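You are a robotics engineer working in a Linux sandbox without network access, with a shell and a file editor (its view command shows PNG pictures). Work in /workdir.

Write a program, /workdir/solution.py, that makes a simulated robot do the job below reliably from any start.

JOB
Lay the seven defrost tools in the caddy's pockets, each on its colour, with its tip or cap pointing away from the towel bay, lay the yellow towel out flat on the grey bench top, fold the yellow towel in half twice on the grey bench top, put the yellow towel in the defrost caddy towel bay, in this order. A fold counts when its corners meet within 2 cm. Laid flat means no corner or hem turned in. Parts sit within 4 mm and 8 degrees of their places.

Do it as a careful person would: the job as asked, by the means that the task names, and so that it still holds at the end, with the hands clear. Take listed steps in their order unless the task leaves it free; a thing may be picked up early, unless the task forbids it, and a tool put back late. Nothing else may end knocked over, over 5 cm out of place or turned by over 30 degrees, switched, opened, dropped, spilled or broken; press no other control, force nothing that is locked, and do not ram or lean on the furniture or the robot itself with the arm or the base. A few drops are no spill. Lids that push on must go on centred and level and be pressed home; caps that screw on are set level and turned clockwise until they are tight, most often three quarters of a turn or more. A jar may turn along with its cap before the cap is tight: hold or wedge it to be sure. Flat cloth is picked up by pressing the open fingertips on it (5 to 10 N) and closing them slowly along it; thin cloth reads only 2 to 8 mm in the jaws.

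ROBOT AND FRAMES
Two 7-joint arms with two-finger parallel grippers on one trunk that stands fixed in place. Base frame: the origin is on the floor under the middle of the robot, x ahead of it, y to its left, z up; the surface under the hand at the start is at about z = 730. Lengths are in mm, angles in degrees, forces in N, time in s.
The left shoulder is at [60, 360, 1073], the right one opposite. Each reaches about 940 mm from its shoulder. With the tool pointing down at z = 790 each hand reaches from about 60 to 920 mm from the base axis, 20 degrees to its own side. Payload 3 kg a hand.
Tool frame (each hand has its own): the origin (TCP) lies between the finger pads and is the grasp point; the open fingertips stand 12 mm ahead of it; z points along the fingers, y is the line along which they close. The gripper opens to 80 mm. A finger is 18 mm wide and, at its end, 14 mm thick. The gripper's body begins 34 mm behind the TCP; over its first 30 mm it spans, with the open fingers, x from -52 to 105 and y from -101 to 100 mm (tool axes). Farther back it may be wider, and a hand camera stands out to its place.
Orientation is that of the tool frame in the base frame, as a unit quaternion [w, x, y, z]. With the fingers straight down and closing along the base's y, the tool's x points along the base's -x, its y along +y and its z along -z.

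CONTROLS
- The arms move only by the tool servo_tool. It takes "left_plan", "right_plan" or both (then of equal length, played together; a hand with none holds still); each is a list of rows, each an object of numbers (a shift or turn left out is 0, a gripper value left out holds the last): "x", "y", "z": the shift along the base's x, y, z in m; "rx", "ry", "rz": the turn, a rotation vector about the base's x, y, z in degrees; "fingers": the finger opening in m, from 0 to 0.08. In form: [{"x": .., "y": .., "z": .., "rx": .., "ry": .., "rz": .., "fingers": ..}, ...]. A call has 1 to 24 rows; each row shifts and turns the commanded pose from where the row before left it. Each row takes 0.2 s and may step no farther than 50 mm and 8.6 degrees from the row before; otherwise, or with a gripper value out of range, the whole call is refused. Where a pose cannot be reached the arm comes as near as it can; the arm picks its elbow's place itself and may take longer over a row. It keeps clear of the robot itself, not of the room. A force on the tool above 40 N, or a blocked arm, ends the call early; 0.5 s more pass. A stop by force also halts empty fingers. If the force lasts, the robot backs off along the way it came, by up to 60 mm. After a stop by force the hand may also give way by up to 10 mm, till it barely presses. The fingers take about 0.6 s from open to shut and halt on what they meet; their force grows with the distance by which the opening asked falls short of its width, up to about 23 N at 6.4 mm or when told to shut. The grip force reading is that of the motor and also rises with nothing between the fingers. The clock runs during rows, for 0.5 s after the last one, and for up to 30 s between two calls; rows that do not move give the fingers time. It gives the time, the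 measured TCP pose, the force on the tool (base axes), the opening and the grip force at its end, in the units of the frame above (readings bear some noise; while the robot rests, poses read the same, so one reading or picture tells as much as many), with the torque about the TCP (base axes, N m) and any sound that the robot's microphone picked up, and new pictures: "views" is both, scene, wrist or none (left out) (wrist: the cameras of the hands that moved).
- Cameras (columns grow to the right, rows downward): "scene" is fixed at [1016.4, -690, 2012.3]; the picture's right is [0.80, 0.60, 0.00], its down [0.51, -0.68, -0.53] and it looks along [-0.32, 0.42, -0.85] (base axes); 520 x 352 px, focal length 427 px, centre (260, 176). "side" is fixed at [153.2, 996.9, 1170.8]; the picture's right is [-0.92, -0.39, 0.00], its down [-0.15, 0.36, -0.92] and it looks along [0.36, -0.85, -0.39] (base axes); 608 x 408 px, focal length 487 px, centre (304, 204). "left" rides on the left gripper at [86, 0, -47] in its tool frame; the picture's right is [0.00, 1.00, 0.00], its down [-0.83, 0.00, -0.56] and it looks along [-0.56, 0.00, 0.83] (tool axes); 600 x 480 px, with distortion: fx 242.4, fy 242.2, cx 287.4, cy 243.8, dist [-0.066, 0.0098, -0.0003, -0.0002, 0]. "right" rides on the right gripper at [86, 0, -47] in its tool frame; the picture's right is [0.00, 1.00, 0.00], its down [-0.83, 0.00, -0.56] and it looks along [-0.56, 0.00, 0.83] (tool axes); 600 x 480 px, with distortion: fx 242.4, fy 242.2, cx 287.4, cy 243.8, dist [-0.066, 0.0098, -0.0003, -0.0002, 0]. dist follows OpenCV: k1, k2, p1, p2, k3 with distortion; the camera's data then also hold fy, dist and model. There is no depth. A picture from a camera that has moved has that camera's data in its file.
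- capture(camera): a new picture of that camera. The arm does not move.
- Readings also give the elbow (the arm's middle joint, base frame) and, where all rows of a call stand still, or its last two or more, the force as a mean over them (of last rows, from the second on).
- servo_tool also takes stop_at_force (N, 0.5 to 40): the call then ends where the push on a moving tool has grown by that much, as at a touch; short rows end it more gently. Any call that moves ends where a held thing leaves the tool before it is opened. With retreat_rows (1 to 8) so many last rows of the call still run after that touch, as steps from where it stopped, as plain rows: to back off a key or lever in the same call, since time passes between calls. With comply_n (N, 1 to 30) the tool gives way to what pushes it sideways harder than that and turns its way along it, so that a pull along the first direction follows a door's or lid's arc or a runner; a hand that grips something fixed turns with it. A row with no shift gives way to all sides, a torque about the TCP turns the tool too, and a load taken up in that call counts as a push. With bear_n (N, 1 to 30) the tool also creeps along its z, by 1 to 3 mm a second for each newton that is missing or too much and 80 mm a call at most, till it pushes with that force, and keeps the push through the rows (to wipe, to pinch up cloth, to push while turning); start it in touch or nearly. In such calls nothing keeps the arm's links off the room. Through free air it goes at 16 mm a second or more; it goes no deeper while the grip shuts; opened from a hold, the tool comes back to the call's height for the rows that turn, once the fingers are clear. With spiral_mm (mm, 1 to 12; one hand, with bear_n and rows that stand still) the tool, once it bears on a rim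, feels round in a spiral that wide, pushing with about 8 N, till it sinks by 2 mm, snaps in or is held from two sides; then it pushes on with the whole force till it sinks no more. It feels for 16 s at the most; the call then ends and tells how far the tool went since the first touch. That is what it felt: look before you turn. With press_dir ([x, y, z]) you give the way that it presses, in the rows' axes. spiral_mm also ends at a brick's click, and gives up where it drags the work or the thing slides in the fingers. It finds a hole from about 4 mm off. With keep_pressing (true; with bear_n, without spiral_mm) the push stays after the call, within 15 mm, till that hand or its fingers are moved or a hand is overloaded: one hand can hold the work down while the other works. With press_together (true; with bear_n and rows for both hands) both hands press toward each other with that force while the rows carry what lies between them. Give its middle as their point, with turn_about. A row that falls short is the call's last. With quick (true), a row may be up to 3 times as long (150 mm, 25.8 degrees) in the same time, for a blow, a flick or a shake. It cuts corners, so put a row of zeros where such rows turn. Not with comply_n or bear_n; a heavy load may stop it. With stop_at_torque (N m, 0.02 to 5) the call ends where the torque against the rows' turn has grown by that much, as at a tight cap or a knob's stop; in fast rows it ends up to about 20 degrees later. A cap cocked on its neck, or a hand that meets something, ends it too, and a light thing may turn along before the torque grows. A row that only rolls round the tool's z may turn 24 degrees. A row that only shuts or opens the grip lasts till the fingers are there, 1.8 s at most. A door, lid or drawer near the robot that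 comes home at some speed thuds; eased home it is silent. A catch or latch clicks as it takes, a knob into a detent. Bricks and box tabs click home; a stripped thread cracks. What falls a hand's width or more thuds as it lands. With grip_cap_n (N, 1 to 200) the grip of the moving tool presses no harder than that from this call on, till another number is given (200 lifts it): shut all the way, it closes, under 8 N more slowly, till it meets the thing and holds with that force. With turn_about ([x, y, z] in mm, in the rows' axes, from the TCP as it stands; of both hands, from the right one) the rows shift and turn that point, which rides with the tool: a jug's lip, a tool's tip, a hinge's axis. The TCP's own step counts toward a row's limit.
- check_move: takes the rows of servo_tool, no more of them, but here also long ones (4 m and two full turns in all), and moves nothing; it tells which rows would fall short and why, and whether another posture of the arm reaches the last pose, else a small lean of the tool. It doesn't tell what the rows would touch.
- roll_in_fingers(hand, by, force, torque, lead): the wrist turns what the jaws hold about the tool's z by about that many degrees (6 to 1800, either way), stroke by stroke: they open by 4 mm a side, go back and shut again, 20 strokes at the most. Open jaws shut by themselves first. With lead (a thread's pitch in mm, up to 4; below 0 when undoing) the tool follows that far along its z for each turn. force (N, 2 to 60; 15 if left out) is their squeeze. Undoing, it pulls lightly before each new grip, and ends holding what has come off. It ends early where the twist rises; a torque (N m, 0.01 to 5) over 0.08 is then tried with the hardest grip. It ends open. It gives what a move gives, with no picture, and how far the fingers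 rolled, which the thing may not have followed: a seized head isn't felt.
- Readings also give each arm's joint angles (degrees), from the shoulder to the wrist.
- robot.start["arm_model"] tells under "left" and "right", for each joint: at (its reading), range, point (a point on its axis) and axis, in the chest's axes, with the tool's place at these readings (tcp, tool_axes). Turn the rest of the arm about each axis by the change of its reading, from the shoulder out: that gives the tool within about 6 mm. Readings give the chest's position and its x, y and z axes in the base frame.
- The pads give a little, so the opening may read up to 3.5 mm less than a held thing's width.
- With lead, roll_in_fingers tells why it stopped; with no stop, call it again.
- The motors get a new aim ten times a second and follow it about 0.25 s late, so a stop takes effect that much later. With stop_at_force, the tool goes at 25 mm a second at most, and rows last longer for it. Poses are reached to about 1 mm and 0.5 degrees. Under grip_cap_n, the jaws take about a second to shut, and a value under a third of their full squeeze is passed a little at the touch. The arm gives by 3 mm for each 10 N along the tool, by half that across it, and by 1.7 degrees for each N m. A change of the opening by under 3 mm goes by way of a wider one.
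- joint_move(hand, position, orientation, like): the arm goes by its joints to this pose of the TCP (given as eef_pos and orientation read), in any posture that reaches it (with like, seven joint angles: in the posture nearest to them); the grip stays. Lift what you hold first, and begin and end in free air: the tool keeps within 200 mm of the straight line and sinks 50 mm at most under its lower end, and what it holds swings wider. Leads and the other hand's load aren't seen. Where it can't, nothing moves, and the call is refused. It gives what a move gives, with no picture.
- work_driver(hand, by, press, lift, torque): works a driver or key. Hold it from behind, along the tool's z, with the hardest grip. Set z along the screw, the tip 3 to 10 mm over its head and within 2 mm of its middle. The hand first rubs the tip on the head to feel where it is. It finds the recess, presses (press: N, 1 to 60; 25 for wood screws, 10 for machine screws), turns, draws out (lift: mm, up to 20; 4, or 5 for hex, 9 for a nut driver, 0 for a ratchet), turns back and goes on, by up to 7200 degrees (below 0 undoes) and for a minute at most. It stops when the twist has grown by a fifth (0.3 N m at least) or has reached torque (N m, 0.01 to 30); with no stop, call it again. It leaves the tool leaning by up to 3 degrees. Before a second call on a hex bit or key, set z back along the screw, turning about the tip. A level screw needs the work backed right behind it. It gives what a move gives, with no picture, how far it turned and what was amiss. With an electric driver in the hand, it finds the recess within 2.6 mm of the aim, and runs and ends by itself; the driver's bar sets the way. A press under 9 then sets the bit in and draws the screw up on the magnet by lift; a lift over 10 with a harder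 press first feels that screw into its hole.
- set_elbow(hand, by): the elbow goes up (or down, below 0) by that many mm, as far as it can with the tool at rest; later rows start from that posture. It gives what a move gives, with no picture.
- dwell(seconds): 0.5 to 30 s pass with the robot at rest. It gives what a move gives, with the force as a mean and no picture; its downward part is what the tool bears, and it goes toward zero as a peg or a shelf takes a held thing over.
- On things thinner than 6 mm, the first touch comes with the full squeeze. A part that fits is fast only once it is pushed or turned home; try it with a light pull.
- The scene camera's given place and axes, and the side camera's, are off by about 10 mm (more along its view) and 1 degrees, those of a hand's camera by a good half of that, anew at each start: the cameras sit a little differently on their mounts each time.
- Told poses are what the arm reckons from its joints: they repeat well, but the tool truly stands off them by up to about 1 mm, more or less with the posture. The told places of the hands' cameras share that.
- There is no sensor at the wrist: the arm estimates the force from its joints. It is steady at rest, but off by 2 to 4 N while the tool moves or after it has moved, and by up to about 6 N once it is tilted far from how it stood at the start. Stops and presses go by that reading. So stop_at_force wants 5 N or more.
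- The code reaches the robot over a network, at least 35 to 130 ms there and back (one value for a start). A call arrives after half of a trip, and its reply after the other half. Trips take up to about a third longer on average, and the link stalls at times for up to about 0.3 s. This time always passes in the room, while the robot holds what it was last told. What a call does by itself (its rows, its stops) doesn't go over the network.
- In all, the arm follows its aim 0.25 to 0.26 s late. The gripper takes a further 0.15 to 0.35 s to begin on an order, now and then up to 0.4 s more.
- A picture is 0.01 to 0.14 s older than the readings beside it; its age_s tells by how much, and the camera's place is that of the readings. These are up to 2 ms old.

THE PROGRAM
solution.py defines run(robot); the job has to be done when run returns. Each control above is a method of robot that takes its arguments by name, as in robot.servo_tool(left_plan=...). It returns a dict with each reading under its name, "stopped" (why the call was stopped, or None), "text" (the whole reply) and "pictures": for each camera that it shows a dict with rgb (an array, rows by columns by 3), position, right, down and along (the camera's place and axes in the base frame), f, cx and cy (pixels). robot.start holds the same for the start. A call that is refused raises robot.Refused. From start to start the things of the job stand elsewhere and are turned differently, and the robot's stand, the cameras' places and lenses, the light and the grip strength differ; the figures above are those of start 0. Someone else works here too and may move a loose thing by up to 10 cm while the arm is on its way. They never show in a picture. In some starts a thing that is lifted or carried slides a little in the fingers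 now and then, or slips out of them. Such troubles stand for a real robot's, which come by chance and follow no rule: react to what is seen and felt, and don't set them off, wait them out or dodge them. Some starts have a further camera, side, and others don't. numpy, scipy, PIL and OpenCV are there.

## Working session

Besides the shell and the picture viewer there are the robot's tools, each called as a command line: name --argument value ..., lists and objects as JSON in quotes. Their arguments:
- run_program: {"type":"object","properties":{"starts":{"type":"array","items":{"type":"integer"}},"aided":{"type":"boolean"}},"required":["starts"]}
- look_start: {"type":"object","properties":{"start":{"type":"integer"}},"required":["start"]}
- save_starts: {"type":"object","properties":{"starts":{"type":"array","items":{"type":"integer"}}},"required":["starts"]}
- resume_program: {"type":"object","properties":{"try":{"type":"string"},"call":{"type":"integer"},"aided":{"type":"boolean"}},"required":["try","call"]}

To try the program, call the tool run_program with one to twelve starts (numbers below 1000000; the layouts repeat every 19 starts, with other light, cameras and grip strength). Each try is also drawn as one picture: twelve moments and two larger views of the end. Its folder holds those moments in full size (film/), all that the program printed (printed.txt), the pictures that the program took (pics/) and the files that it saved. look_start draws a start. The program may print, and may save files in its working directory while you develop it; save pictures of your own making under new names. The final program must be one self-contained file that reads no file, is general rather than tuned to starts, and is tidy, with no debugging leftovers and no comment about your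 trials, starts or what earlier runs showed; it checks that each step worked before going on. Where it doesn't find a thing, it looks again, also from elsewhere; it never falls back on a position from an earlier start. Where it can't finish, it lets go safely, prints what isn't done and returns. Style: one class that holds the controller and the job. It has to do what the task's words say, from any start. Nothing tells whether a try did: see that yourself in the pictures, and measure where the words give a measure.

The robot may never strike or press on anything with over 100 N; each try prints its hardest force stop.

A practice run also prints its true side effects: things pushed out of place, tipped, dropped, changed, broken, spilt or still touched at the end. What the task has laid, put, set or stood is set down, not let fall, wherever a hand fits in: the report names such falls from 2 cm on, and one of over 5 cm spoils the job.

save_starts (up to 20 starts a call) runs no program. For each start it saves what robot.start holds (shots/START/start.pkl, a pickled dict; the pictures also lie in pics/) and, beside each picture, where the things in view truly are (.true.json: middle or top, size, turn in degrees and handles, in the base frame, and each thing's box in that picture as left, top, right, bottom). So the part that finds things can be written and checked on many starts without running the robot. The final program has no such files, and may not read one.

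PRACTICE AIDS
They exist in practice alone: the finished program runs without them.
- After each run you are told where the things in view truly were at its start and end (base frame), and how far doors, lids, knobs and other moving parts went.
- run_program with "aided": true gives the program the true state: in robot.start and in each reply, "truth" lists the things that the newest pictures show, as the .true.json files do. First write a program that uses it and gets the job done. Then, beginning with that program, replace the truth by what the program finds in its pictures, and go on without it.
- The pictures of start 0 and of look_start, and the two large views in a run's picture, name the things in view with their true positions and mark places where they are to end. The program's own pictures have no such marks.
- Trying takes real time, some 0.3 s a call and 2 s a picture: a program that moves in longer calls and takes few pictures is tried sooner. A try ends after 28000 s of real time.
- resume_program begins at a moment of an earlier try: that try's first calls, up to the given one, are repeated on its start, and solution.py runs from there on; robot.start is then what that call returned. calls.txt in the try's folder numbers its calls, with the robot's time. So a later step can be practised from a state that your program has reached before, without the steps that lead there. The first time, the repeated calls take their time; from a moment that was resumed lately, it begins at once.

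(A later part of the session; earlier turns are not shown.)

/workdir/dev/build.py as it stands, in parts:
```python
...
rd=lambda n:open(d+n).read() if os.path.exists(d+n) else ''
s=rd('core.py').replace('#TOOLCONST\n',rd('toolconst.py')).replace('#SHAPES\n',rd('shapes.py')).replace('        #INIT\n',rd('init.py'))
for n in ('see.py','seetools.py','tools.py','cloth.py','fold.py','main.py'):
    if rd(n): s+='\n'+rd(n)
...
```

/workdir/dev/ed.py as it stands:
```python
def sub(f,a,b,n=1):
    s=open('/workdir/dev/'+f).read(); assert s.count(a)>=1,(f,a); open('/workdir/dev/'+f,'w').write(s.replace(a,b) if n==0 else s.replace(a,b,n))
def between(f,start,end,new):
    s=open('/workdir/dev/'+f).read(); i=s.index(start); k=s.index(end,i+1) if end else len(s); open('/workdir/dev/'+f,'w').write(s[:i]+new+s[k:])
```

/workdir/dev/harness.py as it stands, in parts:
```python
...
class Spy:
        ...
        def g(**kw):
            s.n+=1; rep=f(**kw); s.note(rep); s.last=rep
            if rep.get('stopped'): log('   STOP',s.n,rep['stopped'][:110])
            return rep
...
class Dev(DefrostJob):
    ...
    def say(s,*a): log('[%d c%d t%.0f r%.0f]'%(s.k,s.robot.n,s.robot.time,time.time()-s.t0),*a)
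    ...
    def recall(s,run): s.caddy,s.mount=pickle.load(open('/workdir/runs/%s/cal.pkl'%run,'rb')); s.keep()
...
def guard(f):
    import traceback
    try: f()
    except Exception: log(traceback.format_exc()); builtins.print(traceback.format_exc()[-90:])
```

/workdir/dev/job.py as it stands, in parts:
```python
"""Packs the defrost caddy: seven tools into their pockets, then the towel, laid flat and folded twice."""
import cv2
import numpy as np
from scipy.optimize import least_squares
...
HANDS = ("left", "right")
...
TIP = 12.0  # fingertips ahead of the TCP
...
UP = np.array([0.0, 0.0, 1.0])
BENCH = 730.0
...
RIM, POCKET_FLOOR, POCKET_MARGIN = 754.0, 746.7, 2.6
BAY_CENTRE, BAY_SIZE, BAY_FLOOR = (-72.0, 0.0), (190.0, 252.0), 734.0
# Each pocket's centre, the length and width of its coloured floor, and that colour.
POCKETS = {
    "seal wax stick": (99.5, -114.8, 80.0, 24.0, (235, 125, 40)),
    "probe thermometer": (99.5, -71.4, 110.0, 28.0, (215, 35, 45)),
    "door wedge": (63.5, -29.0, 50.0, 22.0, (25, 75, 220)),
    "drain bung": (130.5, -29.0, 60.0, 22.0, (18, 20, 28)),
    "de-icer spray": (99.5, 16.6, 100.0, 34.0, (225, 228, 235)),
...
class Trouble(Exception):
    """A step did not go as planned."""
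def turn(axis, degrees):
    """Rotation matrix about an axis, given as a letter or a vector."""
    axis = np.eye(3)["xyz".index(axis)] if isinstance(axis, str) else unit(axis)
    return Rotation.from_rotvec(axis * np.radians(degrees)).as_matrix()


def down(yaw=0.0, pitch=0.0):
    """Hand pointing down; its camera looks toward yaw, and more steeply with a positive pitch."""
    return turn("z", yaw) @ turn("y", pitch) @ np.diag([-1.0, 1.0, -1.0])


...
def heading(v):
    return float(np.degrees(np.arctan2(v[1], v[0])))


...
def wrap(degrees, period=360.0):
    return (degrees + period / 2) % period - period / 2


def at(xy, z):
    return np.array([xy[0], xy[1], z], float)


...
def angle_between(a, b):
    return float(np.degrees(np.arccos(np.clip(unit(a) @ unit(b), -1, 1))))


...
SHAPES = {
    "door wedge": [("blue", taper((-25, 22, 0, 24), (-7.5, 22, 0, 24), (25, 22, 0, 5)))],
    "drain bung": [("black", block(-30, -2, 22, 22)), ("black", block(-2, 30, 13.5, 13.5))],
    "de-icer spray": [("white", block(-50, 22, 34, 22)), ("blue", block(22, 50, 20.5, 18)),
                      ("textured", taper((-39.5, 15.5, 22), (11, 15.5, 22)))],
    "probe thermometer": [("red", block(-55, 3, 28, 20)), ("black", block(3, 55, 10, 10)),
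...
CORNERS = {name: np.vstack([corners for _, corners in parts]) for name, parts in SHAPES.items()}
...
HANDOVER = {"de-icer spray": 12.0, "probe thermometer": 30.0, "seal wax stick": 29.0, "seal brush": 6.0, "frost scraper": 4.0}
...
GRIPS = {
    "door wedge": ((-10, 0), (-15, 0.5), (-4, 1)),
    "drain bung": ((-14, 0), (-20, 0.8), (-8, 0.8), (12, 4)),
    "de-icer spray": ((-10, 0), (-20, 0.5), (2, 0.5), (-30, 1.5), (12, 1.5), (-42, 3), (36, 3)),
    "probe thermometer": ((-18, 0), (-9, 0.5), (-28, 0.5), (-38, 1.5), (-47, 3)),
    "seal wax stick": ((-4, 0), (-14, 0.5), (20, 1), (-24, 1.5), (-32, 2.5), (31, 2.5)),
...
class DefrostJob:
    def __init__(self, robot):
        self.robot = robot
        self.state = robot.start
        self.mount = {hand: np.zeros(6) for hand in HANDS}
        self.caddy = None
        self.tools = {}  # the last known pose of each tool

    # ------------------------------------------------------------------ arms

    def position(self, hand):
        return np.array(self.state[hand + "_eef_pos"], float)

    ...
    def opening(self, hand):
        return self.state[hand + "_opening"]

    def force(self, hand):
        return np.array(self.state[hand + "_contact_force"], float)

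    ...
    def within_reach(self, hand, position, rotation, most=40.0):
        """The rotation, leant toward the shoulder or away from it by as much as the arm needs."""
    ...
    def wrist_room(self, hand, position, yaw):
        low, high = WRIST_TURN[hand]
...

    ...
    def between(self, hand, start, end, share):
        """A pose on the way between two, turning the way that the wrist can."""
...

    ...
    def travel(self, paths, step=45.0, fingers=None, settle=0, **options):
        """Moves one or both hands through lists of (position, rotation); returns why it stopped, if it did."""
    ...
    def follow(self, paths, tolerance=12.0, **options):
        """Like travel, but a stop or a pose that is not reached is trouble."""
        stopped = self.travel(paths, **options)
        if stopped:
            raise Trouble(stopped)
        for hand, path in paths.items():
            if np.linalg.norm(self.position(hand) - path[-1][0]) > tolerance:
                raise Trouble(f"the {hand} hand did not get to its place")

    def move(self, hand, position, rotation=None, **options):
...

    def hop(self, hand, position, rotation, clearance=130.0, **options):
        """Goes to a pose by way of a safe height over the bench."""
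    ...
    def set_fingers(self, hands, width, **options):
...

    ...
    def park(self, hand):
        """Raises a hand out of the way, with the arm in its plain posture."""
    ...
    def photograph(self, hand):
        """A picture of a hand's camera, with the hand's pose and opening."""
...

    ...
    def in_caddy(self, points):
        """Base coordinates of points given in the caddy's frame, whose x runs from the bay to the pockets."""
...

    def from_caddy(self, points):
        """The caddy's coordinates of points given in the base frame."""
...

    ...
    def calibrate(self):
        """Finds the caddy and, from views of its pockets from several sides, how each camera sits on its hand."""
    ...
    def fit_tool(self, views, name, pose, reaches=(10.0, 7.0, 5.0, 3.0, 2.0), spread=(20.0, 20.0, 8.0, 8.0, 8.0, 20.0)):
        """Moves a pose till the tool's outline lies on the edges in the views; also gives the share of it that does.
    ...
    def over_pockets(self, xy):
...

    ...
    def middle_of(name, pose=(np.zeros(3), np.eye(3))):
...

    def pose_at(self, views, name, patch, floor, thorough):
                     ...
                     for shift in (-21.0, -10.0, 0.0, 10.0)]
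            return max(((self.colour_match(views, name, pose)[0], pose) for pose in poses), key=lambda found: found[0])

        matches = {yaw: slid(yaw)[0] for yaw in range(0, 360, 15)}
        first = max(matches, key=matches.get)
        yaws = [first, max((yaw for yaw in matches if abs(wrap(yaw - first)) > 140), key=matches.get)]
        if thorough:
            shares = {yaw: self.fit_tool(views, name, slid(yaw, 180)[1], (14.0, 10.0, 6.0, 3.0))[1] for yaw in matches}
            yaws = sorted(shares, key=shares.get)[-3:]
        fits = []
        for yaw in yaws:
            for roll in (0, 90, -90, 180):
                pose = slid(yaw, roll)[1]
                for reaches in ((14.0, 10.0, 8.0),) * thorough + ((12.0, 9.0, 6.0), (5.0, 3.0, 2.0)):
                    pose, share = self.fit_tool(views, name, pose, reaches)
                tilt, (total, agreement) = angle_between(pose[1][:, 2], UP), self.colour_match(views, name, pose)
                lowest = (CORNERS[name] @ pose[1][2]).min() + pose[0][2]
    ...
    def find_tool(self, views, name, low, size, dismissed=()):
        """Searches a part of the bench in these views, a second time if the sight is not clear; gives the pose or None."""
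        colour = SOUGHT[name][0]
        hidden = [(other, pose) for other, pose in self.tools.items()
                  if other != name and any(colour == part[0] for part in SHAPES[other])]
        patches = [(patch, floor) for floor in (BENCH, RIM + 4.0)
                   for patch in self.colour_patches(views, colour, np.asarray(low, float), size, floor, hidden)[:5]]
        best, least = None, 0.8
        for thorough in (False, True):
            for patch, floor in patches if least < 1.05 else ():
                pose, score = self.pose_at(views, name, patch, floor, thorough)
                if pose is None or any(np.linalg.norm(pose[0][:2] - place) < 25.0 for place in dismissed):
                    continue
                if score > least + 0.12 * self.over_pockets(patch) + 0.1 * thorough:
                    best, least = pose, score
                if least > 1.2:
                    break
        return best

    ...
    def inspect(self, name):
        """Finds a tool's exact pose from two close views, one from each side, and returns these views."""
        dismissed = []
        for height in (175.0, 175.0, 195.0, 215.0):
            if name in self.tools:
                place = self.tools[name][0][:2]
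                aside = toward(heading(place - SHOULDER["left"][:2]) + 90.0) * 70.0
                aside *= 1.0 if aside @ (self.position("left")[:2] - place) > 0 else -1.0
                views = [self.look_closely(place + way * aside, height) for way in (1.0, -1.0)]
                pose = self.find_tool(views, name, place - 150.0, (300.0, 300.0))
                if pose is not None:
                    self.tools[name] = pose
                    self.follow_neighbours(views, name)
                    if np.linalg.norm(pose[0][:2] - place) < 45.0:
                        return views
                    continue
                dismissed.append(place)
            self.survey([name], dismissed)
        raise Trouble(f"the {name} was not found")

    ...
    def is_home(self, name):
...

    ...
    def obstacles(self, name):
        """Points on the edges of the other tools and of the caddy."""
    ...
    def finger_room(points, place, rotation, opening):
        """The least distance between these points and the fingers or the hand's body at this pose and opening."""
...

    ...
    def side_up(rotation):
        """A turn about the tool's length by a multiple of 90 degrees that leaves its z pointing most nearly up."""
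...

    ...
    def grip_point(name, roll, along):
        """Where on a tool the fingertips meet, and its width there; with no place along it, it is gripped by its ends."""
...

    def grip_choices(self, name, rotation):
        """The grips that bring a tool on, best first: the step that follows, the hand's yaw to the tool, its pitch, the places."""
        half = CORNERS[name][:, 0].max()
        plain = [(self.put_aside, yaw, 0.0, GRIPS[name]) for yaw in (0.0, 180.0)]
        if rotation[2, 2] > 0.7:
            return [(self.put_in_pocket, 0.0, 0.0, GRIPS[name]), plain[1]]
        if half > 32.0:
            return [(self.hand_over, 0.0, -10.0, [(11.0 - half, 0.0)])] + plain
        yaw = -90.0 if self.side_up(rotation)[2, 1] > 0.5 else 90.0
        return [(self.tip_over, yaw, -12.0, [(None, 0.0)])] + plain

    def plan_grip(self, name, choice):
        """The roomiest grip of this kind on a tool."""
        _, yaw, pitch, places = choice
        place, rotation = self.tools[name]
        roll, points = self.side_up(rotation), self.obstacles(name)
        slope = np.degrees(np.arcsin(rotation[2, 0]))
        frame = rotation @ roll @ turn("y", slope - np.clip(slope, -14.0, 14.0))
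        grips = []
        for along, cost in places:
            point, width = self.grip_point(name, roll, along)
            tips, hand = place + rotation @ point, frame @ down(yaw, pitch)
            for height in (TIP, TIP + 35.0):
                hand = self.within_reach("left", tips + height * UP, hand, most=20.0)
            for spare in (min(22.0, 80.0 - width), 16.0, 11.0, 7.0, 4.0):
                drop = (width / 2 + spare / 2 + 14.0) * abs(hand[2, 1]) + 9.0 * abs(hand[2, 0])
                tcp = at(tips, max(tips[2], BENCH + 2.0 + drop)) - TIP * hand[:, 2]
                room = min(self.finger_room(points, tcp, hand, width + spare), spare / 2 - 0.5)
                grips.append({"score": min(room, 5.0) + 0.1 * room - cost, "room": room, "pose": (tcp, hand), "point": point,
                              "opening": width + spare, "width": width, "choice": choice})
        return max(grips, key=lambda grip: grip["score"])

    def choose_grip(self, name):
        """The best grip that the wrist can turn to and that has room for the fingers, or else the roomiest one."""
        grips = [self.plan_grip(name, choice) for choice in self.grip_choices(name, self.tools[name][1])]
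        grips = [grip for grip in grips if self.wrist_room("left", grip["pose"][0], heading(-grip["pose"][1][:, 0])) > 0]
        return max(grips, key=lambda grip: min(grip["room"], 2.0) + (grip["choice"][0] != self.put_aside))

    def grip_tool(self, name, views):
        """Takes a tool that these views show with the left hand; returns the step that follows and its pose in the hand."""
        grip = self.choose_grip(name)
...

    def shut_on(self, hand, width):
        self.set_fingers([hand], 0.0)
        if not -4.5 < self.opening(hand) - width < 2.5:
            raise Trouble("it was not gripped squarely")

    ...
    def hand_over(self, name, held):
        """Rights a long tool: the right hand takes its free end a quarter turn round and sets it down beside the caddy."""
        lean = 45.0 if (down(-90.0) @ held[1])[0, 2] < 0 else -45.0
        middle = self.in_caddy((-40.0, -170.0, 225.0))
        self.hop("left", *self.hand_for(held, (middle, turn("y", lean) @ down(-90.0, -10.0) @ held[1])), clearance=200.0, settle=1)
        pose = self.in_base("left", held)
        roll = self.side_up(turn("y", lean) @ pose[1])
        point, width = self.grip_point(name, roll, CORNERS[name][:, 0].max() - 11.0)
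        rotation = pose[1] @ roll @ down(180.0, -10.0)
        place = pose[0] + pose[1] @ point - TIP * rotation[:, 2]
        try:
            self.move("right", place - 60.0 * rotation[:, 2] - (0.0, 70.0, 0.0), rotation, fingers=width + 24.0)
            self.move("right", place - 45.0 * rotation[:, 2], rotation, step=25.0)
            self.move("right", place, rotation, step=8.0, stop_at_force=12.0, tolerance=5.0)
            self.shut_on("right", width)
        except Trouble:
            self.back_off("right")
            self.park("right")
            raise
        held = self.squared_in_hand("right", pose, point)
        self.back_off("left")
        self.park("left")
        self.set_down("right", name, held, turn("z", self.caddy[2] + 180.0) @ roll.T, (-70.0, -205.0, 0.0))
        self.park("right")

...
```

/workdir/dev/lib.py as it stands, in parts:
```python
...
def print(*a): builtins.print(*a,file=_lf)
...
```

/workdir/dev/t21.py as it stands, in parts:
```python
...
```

View /workdir/dev/m1.png

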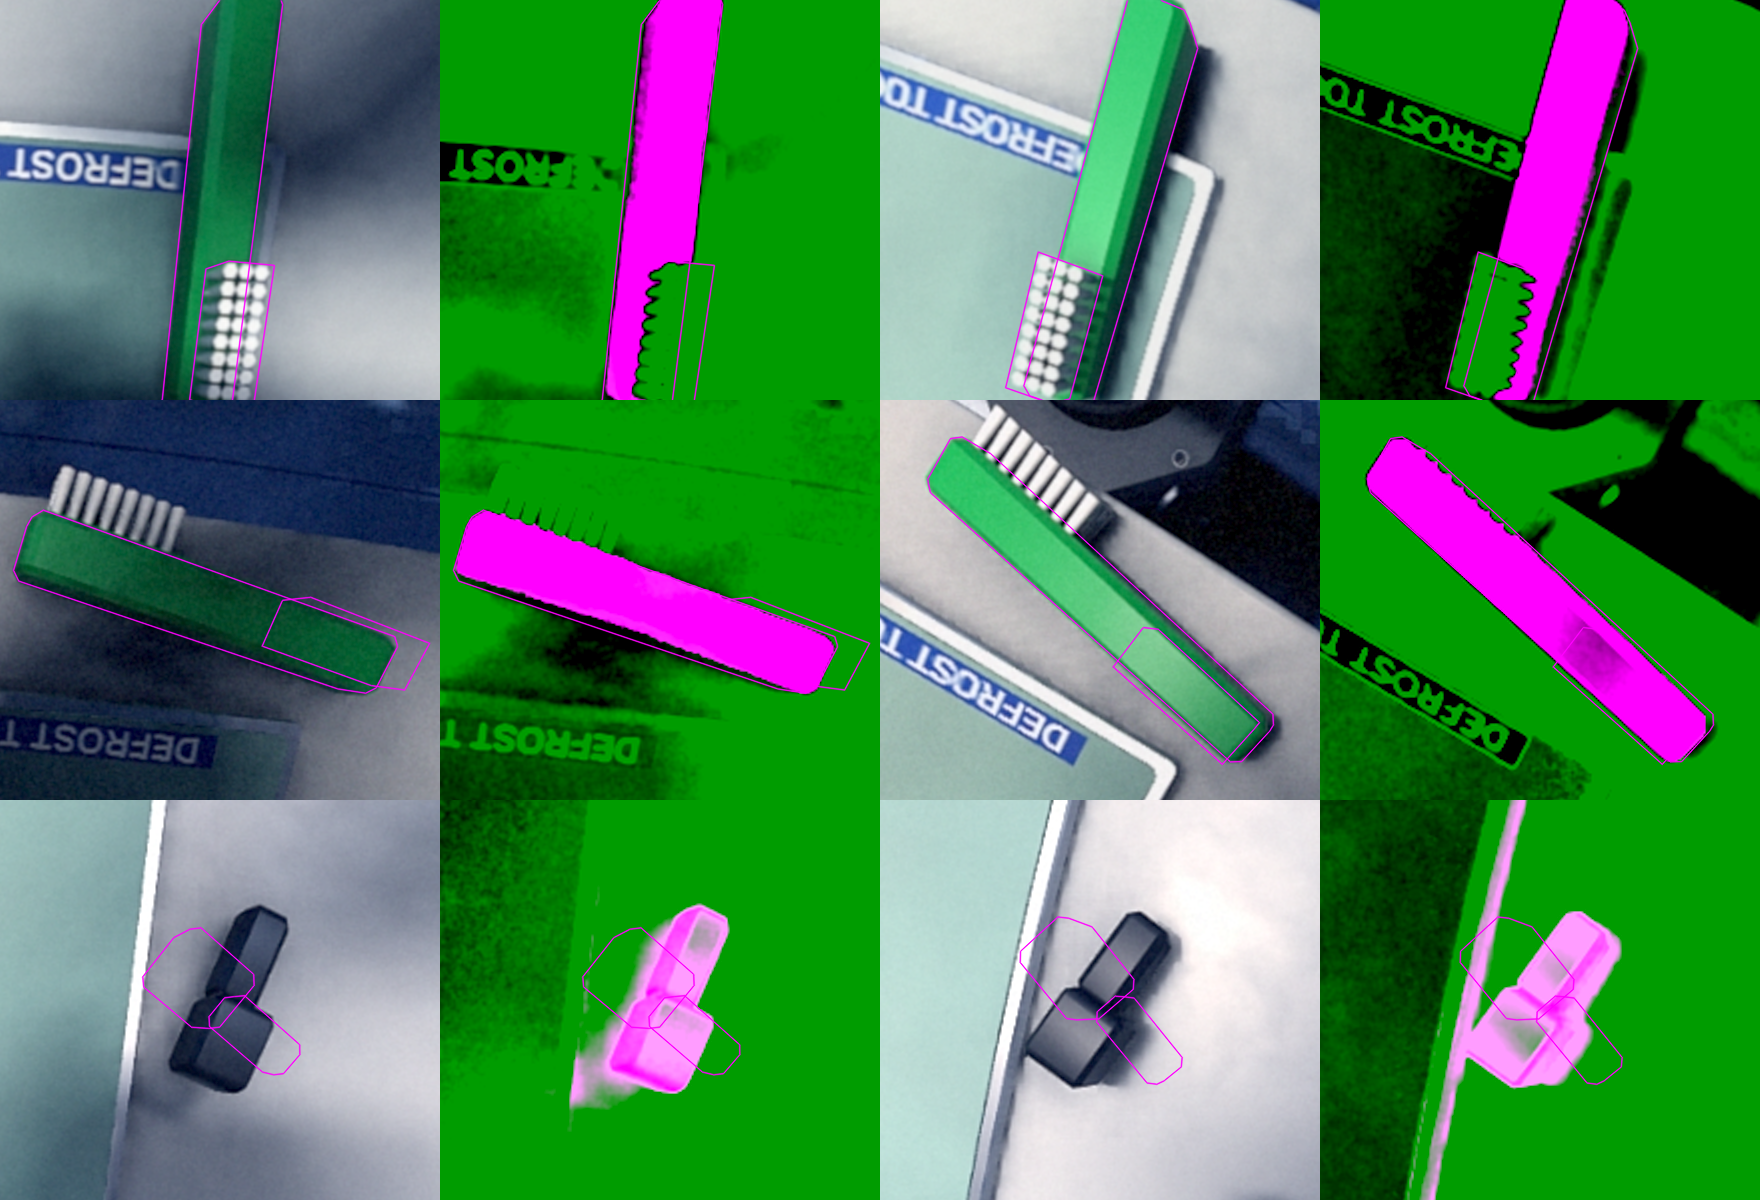

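```bash
cd /workdir/dev; python3 - <<'E'
from ed import *
sub('seetools.py','yaws = sorted(shares, key=shares.get)[-3:]','yaws = {*yaws, *sorted(shares, key=shares.get)[-3:]}')
sub('seetools.py','if least < 1.05 else ()','if least < 1.12 else ()')
sub('seetools.py','if score > least + 0.12 * self.over_pockets(patch) + 0.1 * thorough:','if score > max(least, 0.8 + 0.12 * self.over_pockets(patch) + 0.1 * thorough):')
sub('seetools.py','best, least = None, 0.8','best, least = None, 0.0')
open('init.py','w').write('''        self.tools = {}  # the last known pose of each tool
        self.held = {}  # for a hand that holds a tool, the tool's pose in it
        self.misses = 0  # grips in a row that came to nothing
''')
sub('core.py','''        stopped = self.travel(paths, **options)
        if stopped:
            raise Trouble(stopped)
        for hand, path in paths.items():
            if np.linalg.norm(self.position(hand) - path[-1][0]) > tolerance:
                raise Trouble(f"the {hand} hand did not get to its place")
''','''        for _ in range(2):
            stopped = self.travel(paths, **options)
            if stopped:
                raise Trouble(stopped)
            short = [hand for hand, path in paths.items() if np.linalg.norm(self.position(hand) - path[-1][0]) > tolerance]
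            if not short:
                return
            if any(np.linalg.norm(self.force(hand)) > 12.0 for hand in paths):
                break
            paths = {hand: path[-1:] for hand, path in paths.items()}
        raise Trouble(f"the {short[0]} hand did not get to its place")
''')
between('tools.py','    def grip_choices(','    def shut_on(','''    def grip_choices(self, name, rotation):
        """The grips that bring a tool on, best first: the step that follows, the hand's yaw to the tool, its pitch, the places."""
        half, by_ends = CORNERS[name][:, 0].max(), [(None, 0.0)]
        aside = [(self.put_aside, yaw, 0.0, GRIPS[name]) for yaw in (0.0, 180.0)]
        if name not in HANDOVER:
            aside += [(self.put_aside, yaw, 0.0, by_ends) for yaw in (90.0, -90.0)]
        if rotation[2, 2] > 0.7:
            return [(self.put_in_pocket, 0.0, 0.0, GRIPS[name])] + aside[1:]
        if name in HANDOVER:
            return [(self.hand_over, 0.0, -10.0, [(11.0 - half, 0.0)])] + aside
        return [(self.tip_over, -90.0 if self.side_up(rotation)[2, 1] > 0.5 else 90.0, -12.0, by_ends)] + aside

    def plan_grip(self, name, choice):
        """The roomiest grip of this kind on a tool."""
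        _, yaw, pitch, places = choice
        place, rotation = self.tools[name]
        roll, points = self.side_up(rotation), self.obstacles(name)
        slope = np.clip(np.degrees(np.arcsin(rotation[2, 0])), -14.0, 14.0)
        frame = turn("z", heading(rotation[:, 0])) @ turn("y", -slope)
        grips = []
        for along, cost in places:
            point, width = self.grip_point(name, roll, along)
            tips, hand = place + rotation @ point, frame @ down(yaw, pitch)
            floor = RIM if self.over_pockets(tips) else BENCH + 1.0
            for height in (TIP, TIP + 35.0):
                hand = self.within_reach("left", tips + height * UP, hand, most=20.0)
            for spare in (min(22.0, 80.0 - width), 16.0, 11.0, 7.0, 4.0):
                drop = (width / 2 + spare / 2 + 14.0) * abs(hand[2, 1]) + 9.0 * abs(hand[2, 0])
                tcp = at(tips, max(tips[2], floor + 1.0 + drop)) - TIP * hand[:, 2]
                room = min(self.finger_room(points, tcp, hand, width + spare), spare / 2 - 0.5)
                grips.append({"score": min(room, 5.0) + 0.1 * room - cost, "room": room, "pose": (tcp, hand), "point": point,
                              "opening": width + spare, "width": width, "choice": choice})
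        return max(grips, key=lambda grip: grip["score"])

    def ranked_grips(self, name):
        """The grips that the wrist can turn to: first the best that has room for the fingers, or else the roomiest."""
        grips = [self.plan_grip(name, choice) for choice in self.grip_choices(name, self.tools[name][1])]
        grips = [grip for grip in grips if self.wrist_room("left", grip["pose"][0], heading(-grip["pose"][1][:, 0])) > 0]
        return sorted(grips, key=lambda grip: -min(grip["room"], 2.0) - (grip["choice"][0] != self.put_aside))

    def grip_tool(self, name, views):
        """Takes a tool that these views show with the left hand, differently after misses; returns the step that follows."""
        grips = self.ranked_grips(name)
        grip = grips[self.misses // 2 % len(grips)]
        self.misses += 1
        place, rotation = grip["pose"]
        self.hop("left", place - 48.0 * rotation[:, 2], rotation, clearance=105.0, fingers=80.0, settle=1)
        view = self.photograph("left")
        pose, _ = self.fit_tool(views + [view], name, self.tools[name], (4.0, 3.0, 2.0))
        if self.fit_tool([view], name, pose, (3.0,), spread=(1.0,) * 6)[1] > 0.3:
            self.tools[name] = pose
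        elif self.misses % 2:
            raise Trouble("it is not where it was seen")
        grip = self.plan_grip(name, grip["choice"])
        place, rotation = grip["pose"]
        self.move("left", place - 31.0 * rotation[:, 2], rotation, fingers=grip["opening"], settle=3)
        if self.travel({"left": [(place, rotation)]}, step=5.0, stop_at_force=9.0):
            if np.linalg.norm(self.position("left") - place) > 9.0:
                raise Trouble("the fingers met something beside it")
            self.travel({"left": [(self.position("left") + 1.5 * UP, None)]})
        self.shut_on("left", grip["width"], self.tools[name], grip["point"])
        self.misses = 0
        self.travel({"left": [(self.position("left") + 15.0 * UP, None)]}, step=8.0)
        return grip["choice"][0]

''')
between('tools.py','    def shut_on(',None,'''    def shut_on(self, hand, width, pose, point):
        """Shuts the fingers on this point of a tool, which squares and centres it, and notes its pose in the hand."""
        self.set_fingers([hand], 0.0)
        if abs(self.opening(hand) - width) > 5.0:
            raise Trouble("it was not gripped squarely")
        rotation = self.rotation(hand).T @ pose[1]
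        across = max((sign * axis for axis in rotation.T for sign in (1, -1)), key=lambda axis: axis[1])
        square = turn(np.cross(across, (0.0, 1.0, 0.0)), angle_between(across, (0.0, 1.0, 0.0)))
        middle = square @ self.rotation(hand).T @ (pose[0] + pose[1] @ point - self.position(hand)) * (1.0, 0.0, 1.0)
        self.held[hand] = middle - square @ rotation @ point, square @ rotation

    def held_pose(self, hand):
        """The pose of the tool that a hand holds, in the base frame."""
        place, rotation = self.held[hand]
        return self.position(hand) + self.rotation(hand) @ place, self.rotation(hand) @ rotation

    def holds_tool(self, hand):
        return hand in self.held and self.opening(hand) > 5.0 and self.state[hand + "_grasp_force"] > 8.0

    def see_in_hand(self, name):
        """Corrects the tool's pose in the left hand by what the camera sees now."""
        view = self.photograph("left")
        if not self.holds_tool("left"):
            raise Trouble("it slipped from the fingers")
        place, rotation = self.held_pose("left")
        fits = [self.fit_tool([view], name, (place + shift * rotation[:, 0], rotation), (12.0, 8.0, 5.0, 3.0, 2.0),
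                              spread=(6.0, 0.6, 1.5, 0.7, 2.5, 0.7)) for shift in (0.0, -8.0, 8.0)]
        pose, share = max(fits, key=lambda fit: fit[1] + 0.03 * (fit is fits[0]))
        if share > 0.3:
            self.held["left"] = (pose[0] - view["tcp"]) @ view["tool"], view["tool"].T @ pose[1]

    # ------------------------------------------------------- placing a tool

    def hand_for(self, hand, pose):
        """The hand's pose that brings the tool in it to this pose."""
        rotation = pose[1] @ self.held[hand][1].T
        return pose[0] - rotation @ self.held[hand][0], rotation

    def lower_and_release(self, hand, place, rotation, slack=5.0):
        """Lowers what the hand holds till it is there or touches, opens by the slack and rises."""
        self.move(hand, place + 12.0 * UP, rotation, step=22.0, settle=1)
        self.travel({hand: [(place, rotation)]}, step=4.0, stop_at_force=7.0)
        self.set_fingers([hand], min(self.opening(hand) + slack, 80.0))
        del self.held[hand]
        self.travel({hand: [(self.position(hand) - 24.0 * rotation[:, 2], None)]}, step=8.0)

    def put_in_pocket(self, name):
        """Carries a held tool to its pocket and lays it in."""
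        home = self.home(name)
        place, rotation = self.hand_for("left", home)
        self.hop("left", place + home[1] @ (0.0, 60.0, 50.0), rotation, clearance=88.0, settle=1)
        self.see_in_hand(name)
        place, rotation = self.hand_for("left", home)
        lowest = (place + TIP * rotation[:, 2])[2] - 9.0 * abs(rotation[2, 0]) - 28.0 * abs(rotation[2, 1])
        place = place + max(0.5, RIM + 1.0 - lowest) * UP
        self.move("left", place + 40.0 * UP, rotation)
        self.lower_and_release("left", place, rotation)
        self.tools[name] = home

    def set_down(self, hand, name, rotation, spot):
        """Sets a held tool down, turned like this, with its middle over a spot (x, y, height) of the caddy's frame."""
        spot = self.in_caddy(spot)
        pose = at(spot - rotation @ self.middle_of(name), spot[2] + 0.5 - (CORNERS[name] @ rotation[2]).min()), rotation
        place, rotation = self.hand_for(hand, pose)
        self.hop(hand, place + 45.0 * UP, rotation, clearance=95.0)
        self.lower_and_release(hand, place, rotation, 16.0)
        self.tools[name] = pose

    def put_aside(self, name):
        """Sets a held tool down in the empty towel bay, turned so that the best grip can be had on it there."""
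        bay, roll = self.in_caddy(BAY_CENTRE), self.side_up(self.held_pose("left")[1])
        next_yaw, this_yaw = self.grip_choices(name, roll.T)[0][1], heading(-(roll.T @ self.held["left"][1].T)[:, 0])
        yaw = max((0.0, -45.0, 45.0, -90.0, 90.0, -135.0, 135.0, 180.0),
                  key=lambda yaw: min(40.0, *(self.wrist_room("left", bay, yaw + hand) for hand in (this_yaw, next_yaw))))
        self.set_down("left", name, turn("z", yaw) @ roll.T, (*BAY_CENTRE, BAY_FLOOR - BENCH))

    def tip_over(self, name):
        """Rights a short tool that is held by its ends: it is set down in the bay on an edge, well past its balance."""
        self.set_down("left", name, down(self.caddy[2], 44.0) @ self.held["left"][1],
                      (BAY_CENTRE[0] - 15.0, BAY_CENTRE[1], BAY_FLOOR - BENCH))

    def hand_over(self, name):
        """Turns a long tool by a quarter: the right hand takes it over from another side and sets it down by the caddy."""
        in_hand = self.held["left"][1]
        lean = 45.0 if (down(-90.0) @ in_hand)[0, 2] < 0.5 * 0.0 else -45.0
        pose = self.in_caddy((-40.0, -170.0, 225.0)), turn("y", lean) @ down(-90.0, -10.0) @ in_hand
        self.hop("left", *self.hand_for("left", pose), clearance=200.0, settle=1)
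        pose = self.held_pose("left")
        roll = self.side_up(turn("y", lean) @ pose[1])
        point, width = self.grip_point(name, roll, HANDOVER[name])
        rotation = pose[1] @ roll @ down(180.0, -10.0)
        place = pose[0] + pose[1] @ point - TIP * rotation[:, 2]
        try:
            self.move("right", place - 60.0 * rotation[:, 2] - (0.0, 70.0, 0.0), rotation, fingers=width + 24.0)
            self.move("right", place - 45.0 * rotation[:, 2], rotation, step=25.0)
            self.move("right", place, rotation, step=8.0, stop_at_force=12.0, tolerance=5.0)
            self.shut_on("right", width, pose, point)
        except Trouble:
            self.back_off("right")
            self.park("right")
            raise
        self.back_off("left")
        self.park("left")
        self.set_down("right", name, turn("z", self.caddy[2] - 90.0) @ roll.T, SPARE_SPOT)
        self.park("right")

    def back_off(self, hand):
        """Opens a hand a little and draws it back the way that it points."""
        self.set_fingers([hand], min(self.opening(hand) + 20.0, 80.0))
        self.held.pop(hand, None)
        self.travel({hand: [(self.position(hand) - 50.0 * self.rotation(hand)[:, 2], None)]}, step=15.0)

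    def free_hands(self, name):
        """After trouble: sets down a tool that is still held, notes where one fell, and lifts the hands clear."""
        for hand in list(self.held):
            self.tools[name] = self.held_pose(hand)
            with suppress(Trouble):
                if self.holds_tool(hand) and hand == "left":
                    self.put_aside(name)
                elif self.holds_tool(hand):
                    self.set_down(hand, name, down(90.0) @ self.held[hand][1], SPARE_SPOT)
        self.held = {}
        for hand in HANDS:
            place = self.position(hand)
            if place[2] < BENCH + 60.0:
                self.set_fingers([hand], min(self.opening(hand) + 8.0, 80.0))
                self.travel({hand: [(at(place, BENCH + 75.0), None)]}, step=10.0)
        self.park("right")

    def hindrance(self, name):
        """Ranks the loose tools: first those that are lost or in the way, then those that can go straight to their pockets."""
        if name not in self.tools:
            return -2
        x, y, z = self.from_caddy(self.tools[name][0])
        if z > 40.0 or -250.0 < x < 200.0 and -320.0 < y < 132.0:
            return -1
        return 2 * (self.tools[name][1][2, 2] < 0.7) + (self.ranked_grips(name)[0]["room"] < 3.0)

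    def pack_tools(self):
        """Lays all tools in their pockets, each by as many steps as it needs, and checks them there."""
        self.survey(SHAPES)
        effort, checked = dict.fromkeys(SHAPES, 0), True
        while True:
            loose = [name for name in SHAPES if not self.is_home(name) and effort[name] < 18]
            if not loose and checked:
                return
            if not loose:
                self.check_pockets()
                checked = True
                continue
            name = min(loose, key=lambda name: self.hindrance(name) + 5 * (effort[name] // 8))
            effort[name] += 1
            try:
                views = self.inspect(name)
                if not self.is_home(name):
                    checked = False
                    self.grip_tool(name, views)(name)
            except Trouble as trouble:
                print(f"With the {name}: {trouble}.")
                effort[name] += 8 * (name not in self.tools)
                self.free_hands(name)
''')
sub('tools.py','< 0.5 * 0.0 else','< 0 else')
sub('core.py','import cv2\n','from contextlib import suppress\n\nimport cv2\n')
sub('toolconst.py','# Each pocket','SPARE_SPOT = (-90.0, -225.0, 0.0)  # on the free bench beside the bay\n# Each pocket')
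sub('tools.py','for height in (175.0, 175.0, 195.0, 215.0):','for height in (175.0, 195.0, 215.0):')
E
cat > e5.py <<'E'
from harness import *
def rpy(R): return Rotation.from_matrix(R).as_euler('ZYX',degrees=True)
class Tool(Dev):
    maxgoes=30; goes=0
    def err(s,n,pose=None):
        pose=pose or s.tools.get(n); t=s.robot.truth.get(n)
        if pose is None or t is None: return 'NONE'
        c=pose[0]+pose[1][:,2]*t['size'][2]/2; y=rpy(pose[1])
        bad=np.linalg.norm(c-t['centre'])>6 or t['tilt']<60 and abs(wrap(y[0]-t['yaw']-90))>8 or abs(angle_between(pose[1][:,2],UP)-t['tilt'])>14
        return '%s %s dy %.0f p %.0f r %.0f T%d'%('BAD' if bad else 'ok',c-t['centre'],wrap(y[0]-t['yaw']-90),y[1],y[2],t['tilt'])
    def survey(s,names,*a):
        s.tag='survey'; super().survey(names,*a)
        s.say('  survey',[(n,s.err(n)) for n in names if s.err(n)[:2]!='ok'])
    def inspect(s,n):
        s.goes+=1
        if s.goes>s.maxgoes: raise KeyboardInterrupt
        s.tag='ins '+n; v=super().inspect(n); e=s.err(n); s.note=[n.split()[-1],'at',s.tools[n][0].astype(int),e if e[:2]!='ok' else e.split()[-1]]; s.tag='hover '+n
        if s.is_home(n): s.say('HOME',*s.note)
        return v
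    def plan_grip(s,*a): s.g=super().plan_grip(*a); return s.g
    def grip_tool(s,n,v):
        try: st=super().grip_tool(n,v)
        except Trouble: s.say('MISS',*s.note,s.g['choice'][0].__name__,s.g['choice'][1],'room %.1f'%s.g['room'],s.opening('left')); raise
        s.say(st.__name__,*s.note,'room %.1f got %.1f'%(s.g['room'],s.opening('left'))); return st
    def see_in_hand(s,n):
        s.tag='held '+n; held=s.held['left']; super().see_in_hand(n); h=s.held['left']; e=s.err(n,s.held_pose('left'))
        if h is held or e[:2]!='ok': s.say('  held','KEPT' if h is held else '',h[0]-held[0],e)
    def check_pockets(s):
        s.tag='check'; super().check_pockets(); b=s.robot.truth['defrost caddy towel bay']['top']; out=[]
        for n in SHAPES:
            t=s.robot.truth[n]; d=np.array(t['centre'])-(b[0]+72+POCKETS[n][0],b[1]+POCKETS[n][1],746+t['size'][2]/2)
            if not s.is_home(n) or np.linalg.norm(d)>3.2 or abs(t['yaw']+90)>4 or t['tilt']>4: out.append((n,s.is_home(n),s.err(n),d,t['yaw']+90))
        s.say('CHECK',out)
    def free_hands(s,n): s.say('  free',list(s.held)); super().free_hands(n)
def go(robot,most=13):
    j=Tool(robot); j.maxgoes=most
    def f():
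        j.calibrate()
        try: j.pack_tools()
        except KeyboardInterrupt: pass
        j.say('DONE',[n for n in SHAPES if not j.is_home(n)])
    guard(f)
E
cat > e6.py <<'E'
from e5 import *
PLAN={38:('seal brush',0),43:('seal wax stick',1),44:('door wedge',0),45:('de-icer spray',2),49:('frost scraper',1),50:('probe thermometer',2),51:('seal wax stick',2),52:('seal brush',2),54:('frost scraper',2),55:('de-icer spray',1),56:('door wedge',2),40:('drain bung',2)}
def go(robot):
    st=int(os.getcwd().split('start')[-1]); n,k=PLAN[st]
    j=Tool(robot); j.recall('028_start%d'%st); j.maxgoes=k+5; j.park('right')
    def f():
        j.survey(SHAPES); real=j.grip_choices
        for i in range(k):
            # wrong turns on purpose: always go on turning away from upright
            def wrong(name,rot):
                c=real(name,rot@turn('x',180.) if i or 1 else rot)
                if name not in HANDOVER and i: c[0]=(c[0][0],c[0][1],*c[0][2:])
                return c[:1] if j.plan_grip(name,c[0])['room']>0 and j.wrist_room('left',j.tools[name][0],heading(j.tools[name][1][:,0])+c[0][1])>5 else c
            j.grip_choices=wrong
            for _ in range(3):
                try:
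                    v=j.inspect(n); step=j.grip_tool(n,v)
                    if step==j.hand_over and i:
                        p,R=j.held['left']; flip=turn('x',180.); m=j.middle_of(n); j.held['left']=(p+R@m-R@flip@m,R@flip)
                    step(n)
                    if step!=j.put_aside: break
                except Trouble as t: j.say('TROUBLE',t); j.free_hands(n)
                j.maxgoes+=1
        j.grip_choices=real; j.say('NOW PACK')
        try:
            while not j.is_home(n):
                try: v=j.inspect(n); j.is_home(n) or j.grip_tool(n,v)(n)
                except Trouble as t: j.say('TROUBLE',t); j.free_hands(n)
        except KeyboardInterrupt: pass
        j.robot.capture(camera='scene'); j.say('END',j.err(n))
    guard(f)
E
cd ..; python3 dev/build.py; python3 - <<'E'
import sys; sys.path.insert(0,'/workdir/dev')
import job
E
sed -i 's/j.choose_grip/j.ranked_grips/' dev/t21.py; python3 dev/t21.py | tail -6; dev/sol.sh e6 "go(robot)"
```

```text
[-178.5    8.8  -97.3] [523.4 333.2 746. ] [484.5 171.    0.1]
tip_over (-90.0, -12.0) 1.354722445844267 72.0 [522.9 324.5 753.1] [ 93.4 -11.9  -9. ] 10.223688624951649
put_aside (0.0, 0.0) -4.772832650158836 31.000000000000007 [532.9 322.3 752. ] [-178.5    8.8    0. ] 24.080111645939752
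put_aside (180.0, 0.0) -4.772832650158833 31.000000000000007 [532.9 322.3 752. ] [ 1.5 -8.8  0. ] 101.91988835406025
put_aside (90.0, 0.0) 10.317980589922854 72.0 [522.8 327.  751.5] [-88.5  -0.    8.8] 113.60168450331929
put_aside (-90.0, 0.0) 10.317980589922826 72.0 [522.8 327.  751.5] [91.5  0.  -8.8] 12.398315496680652
```

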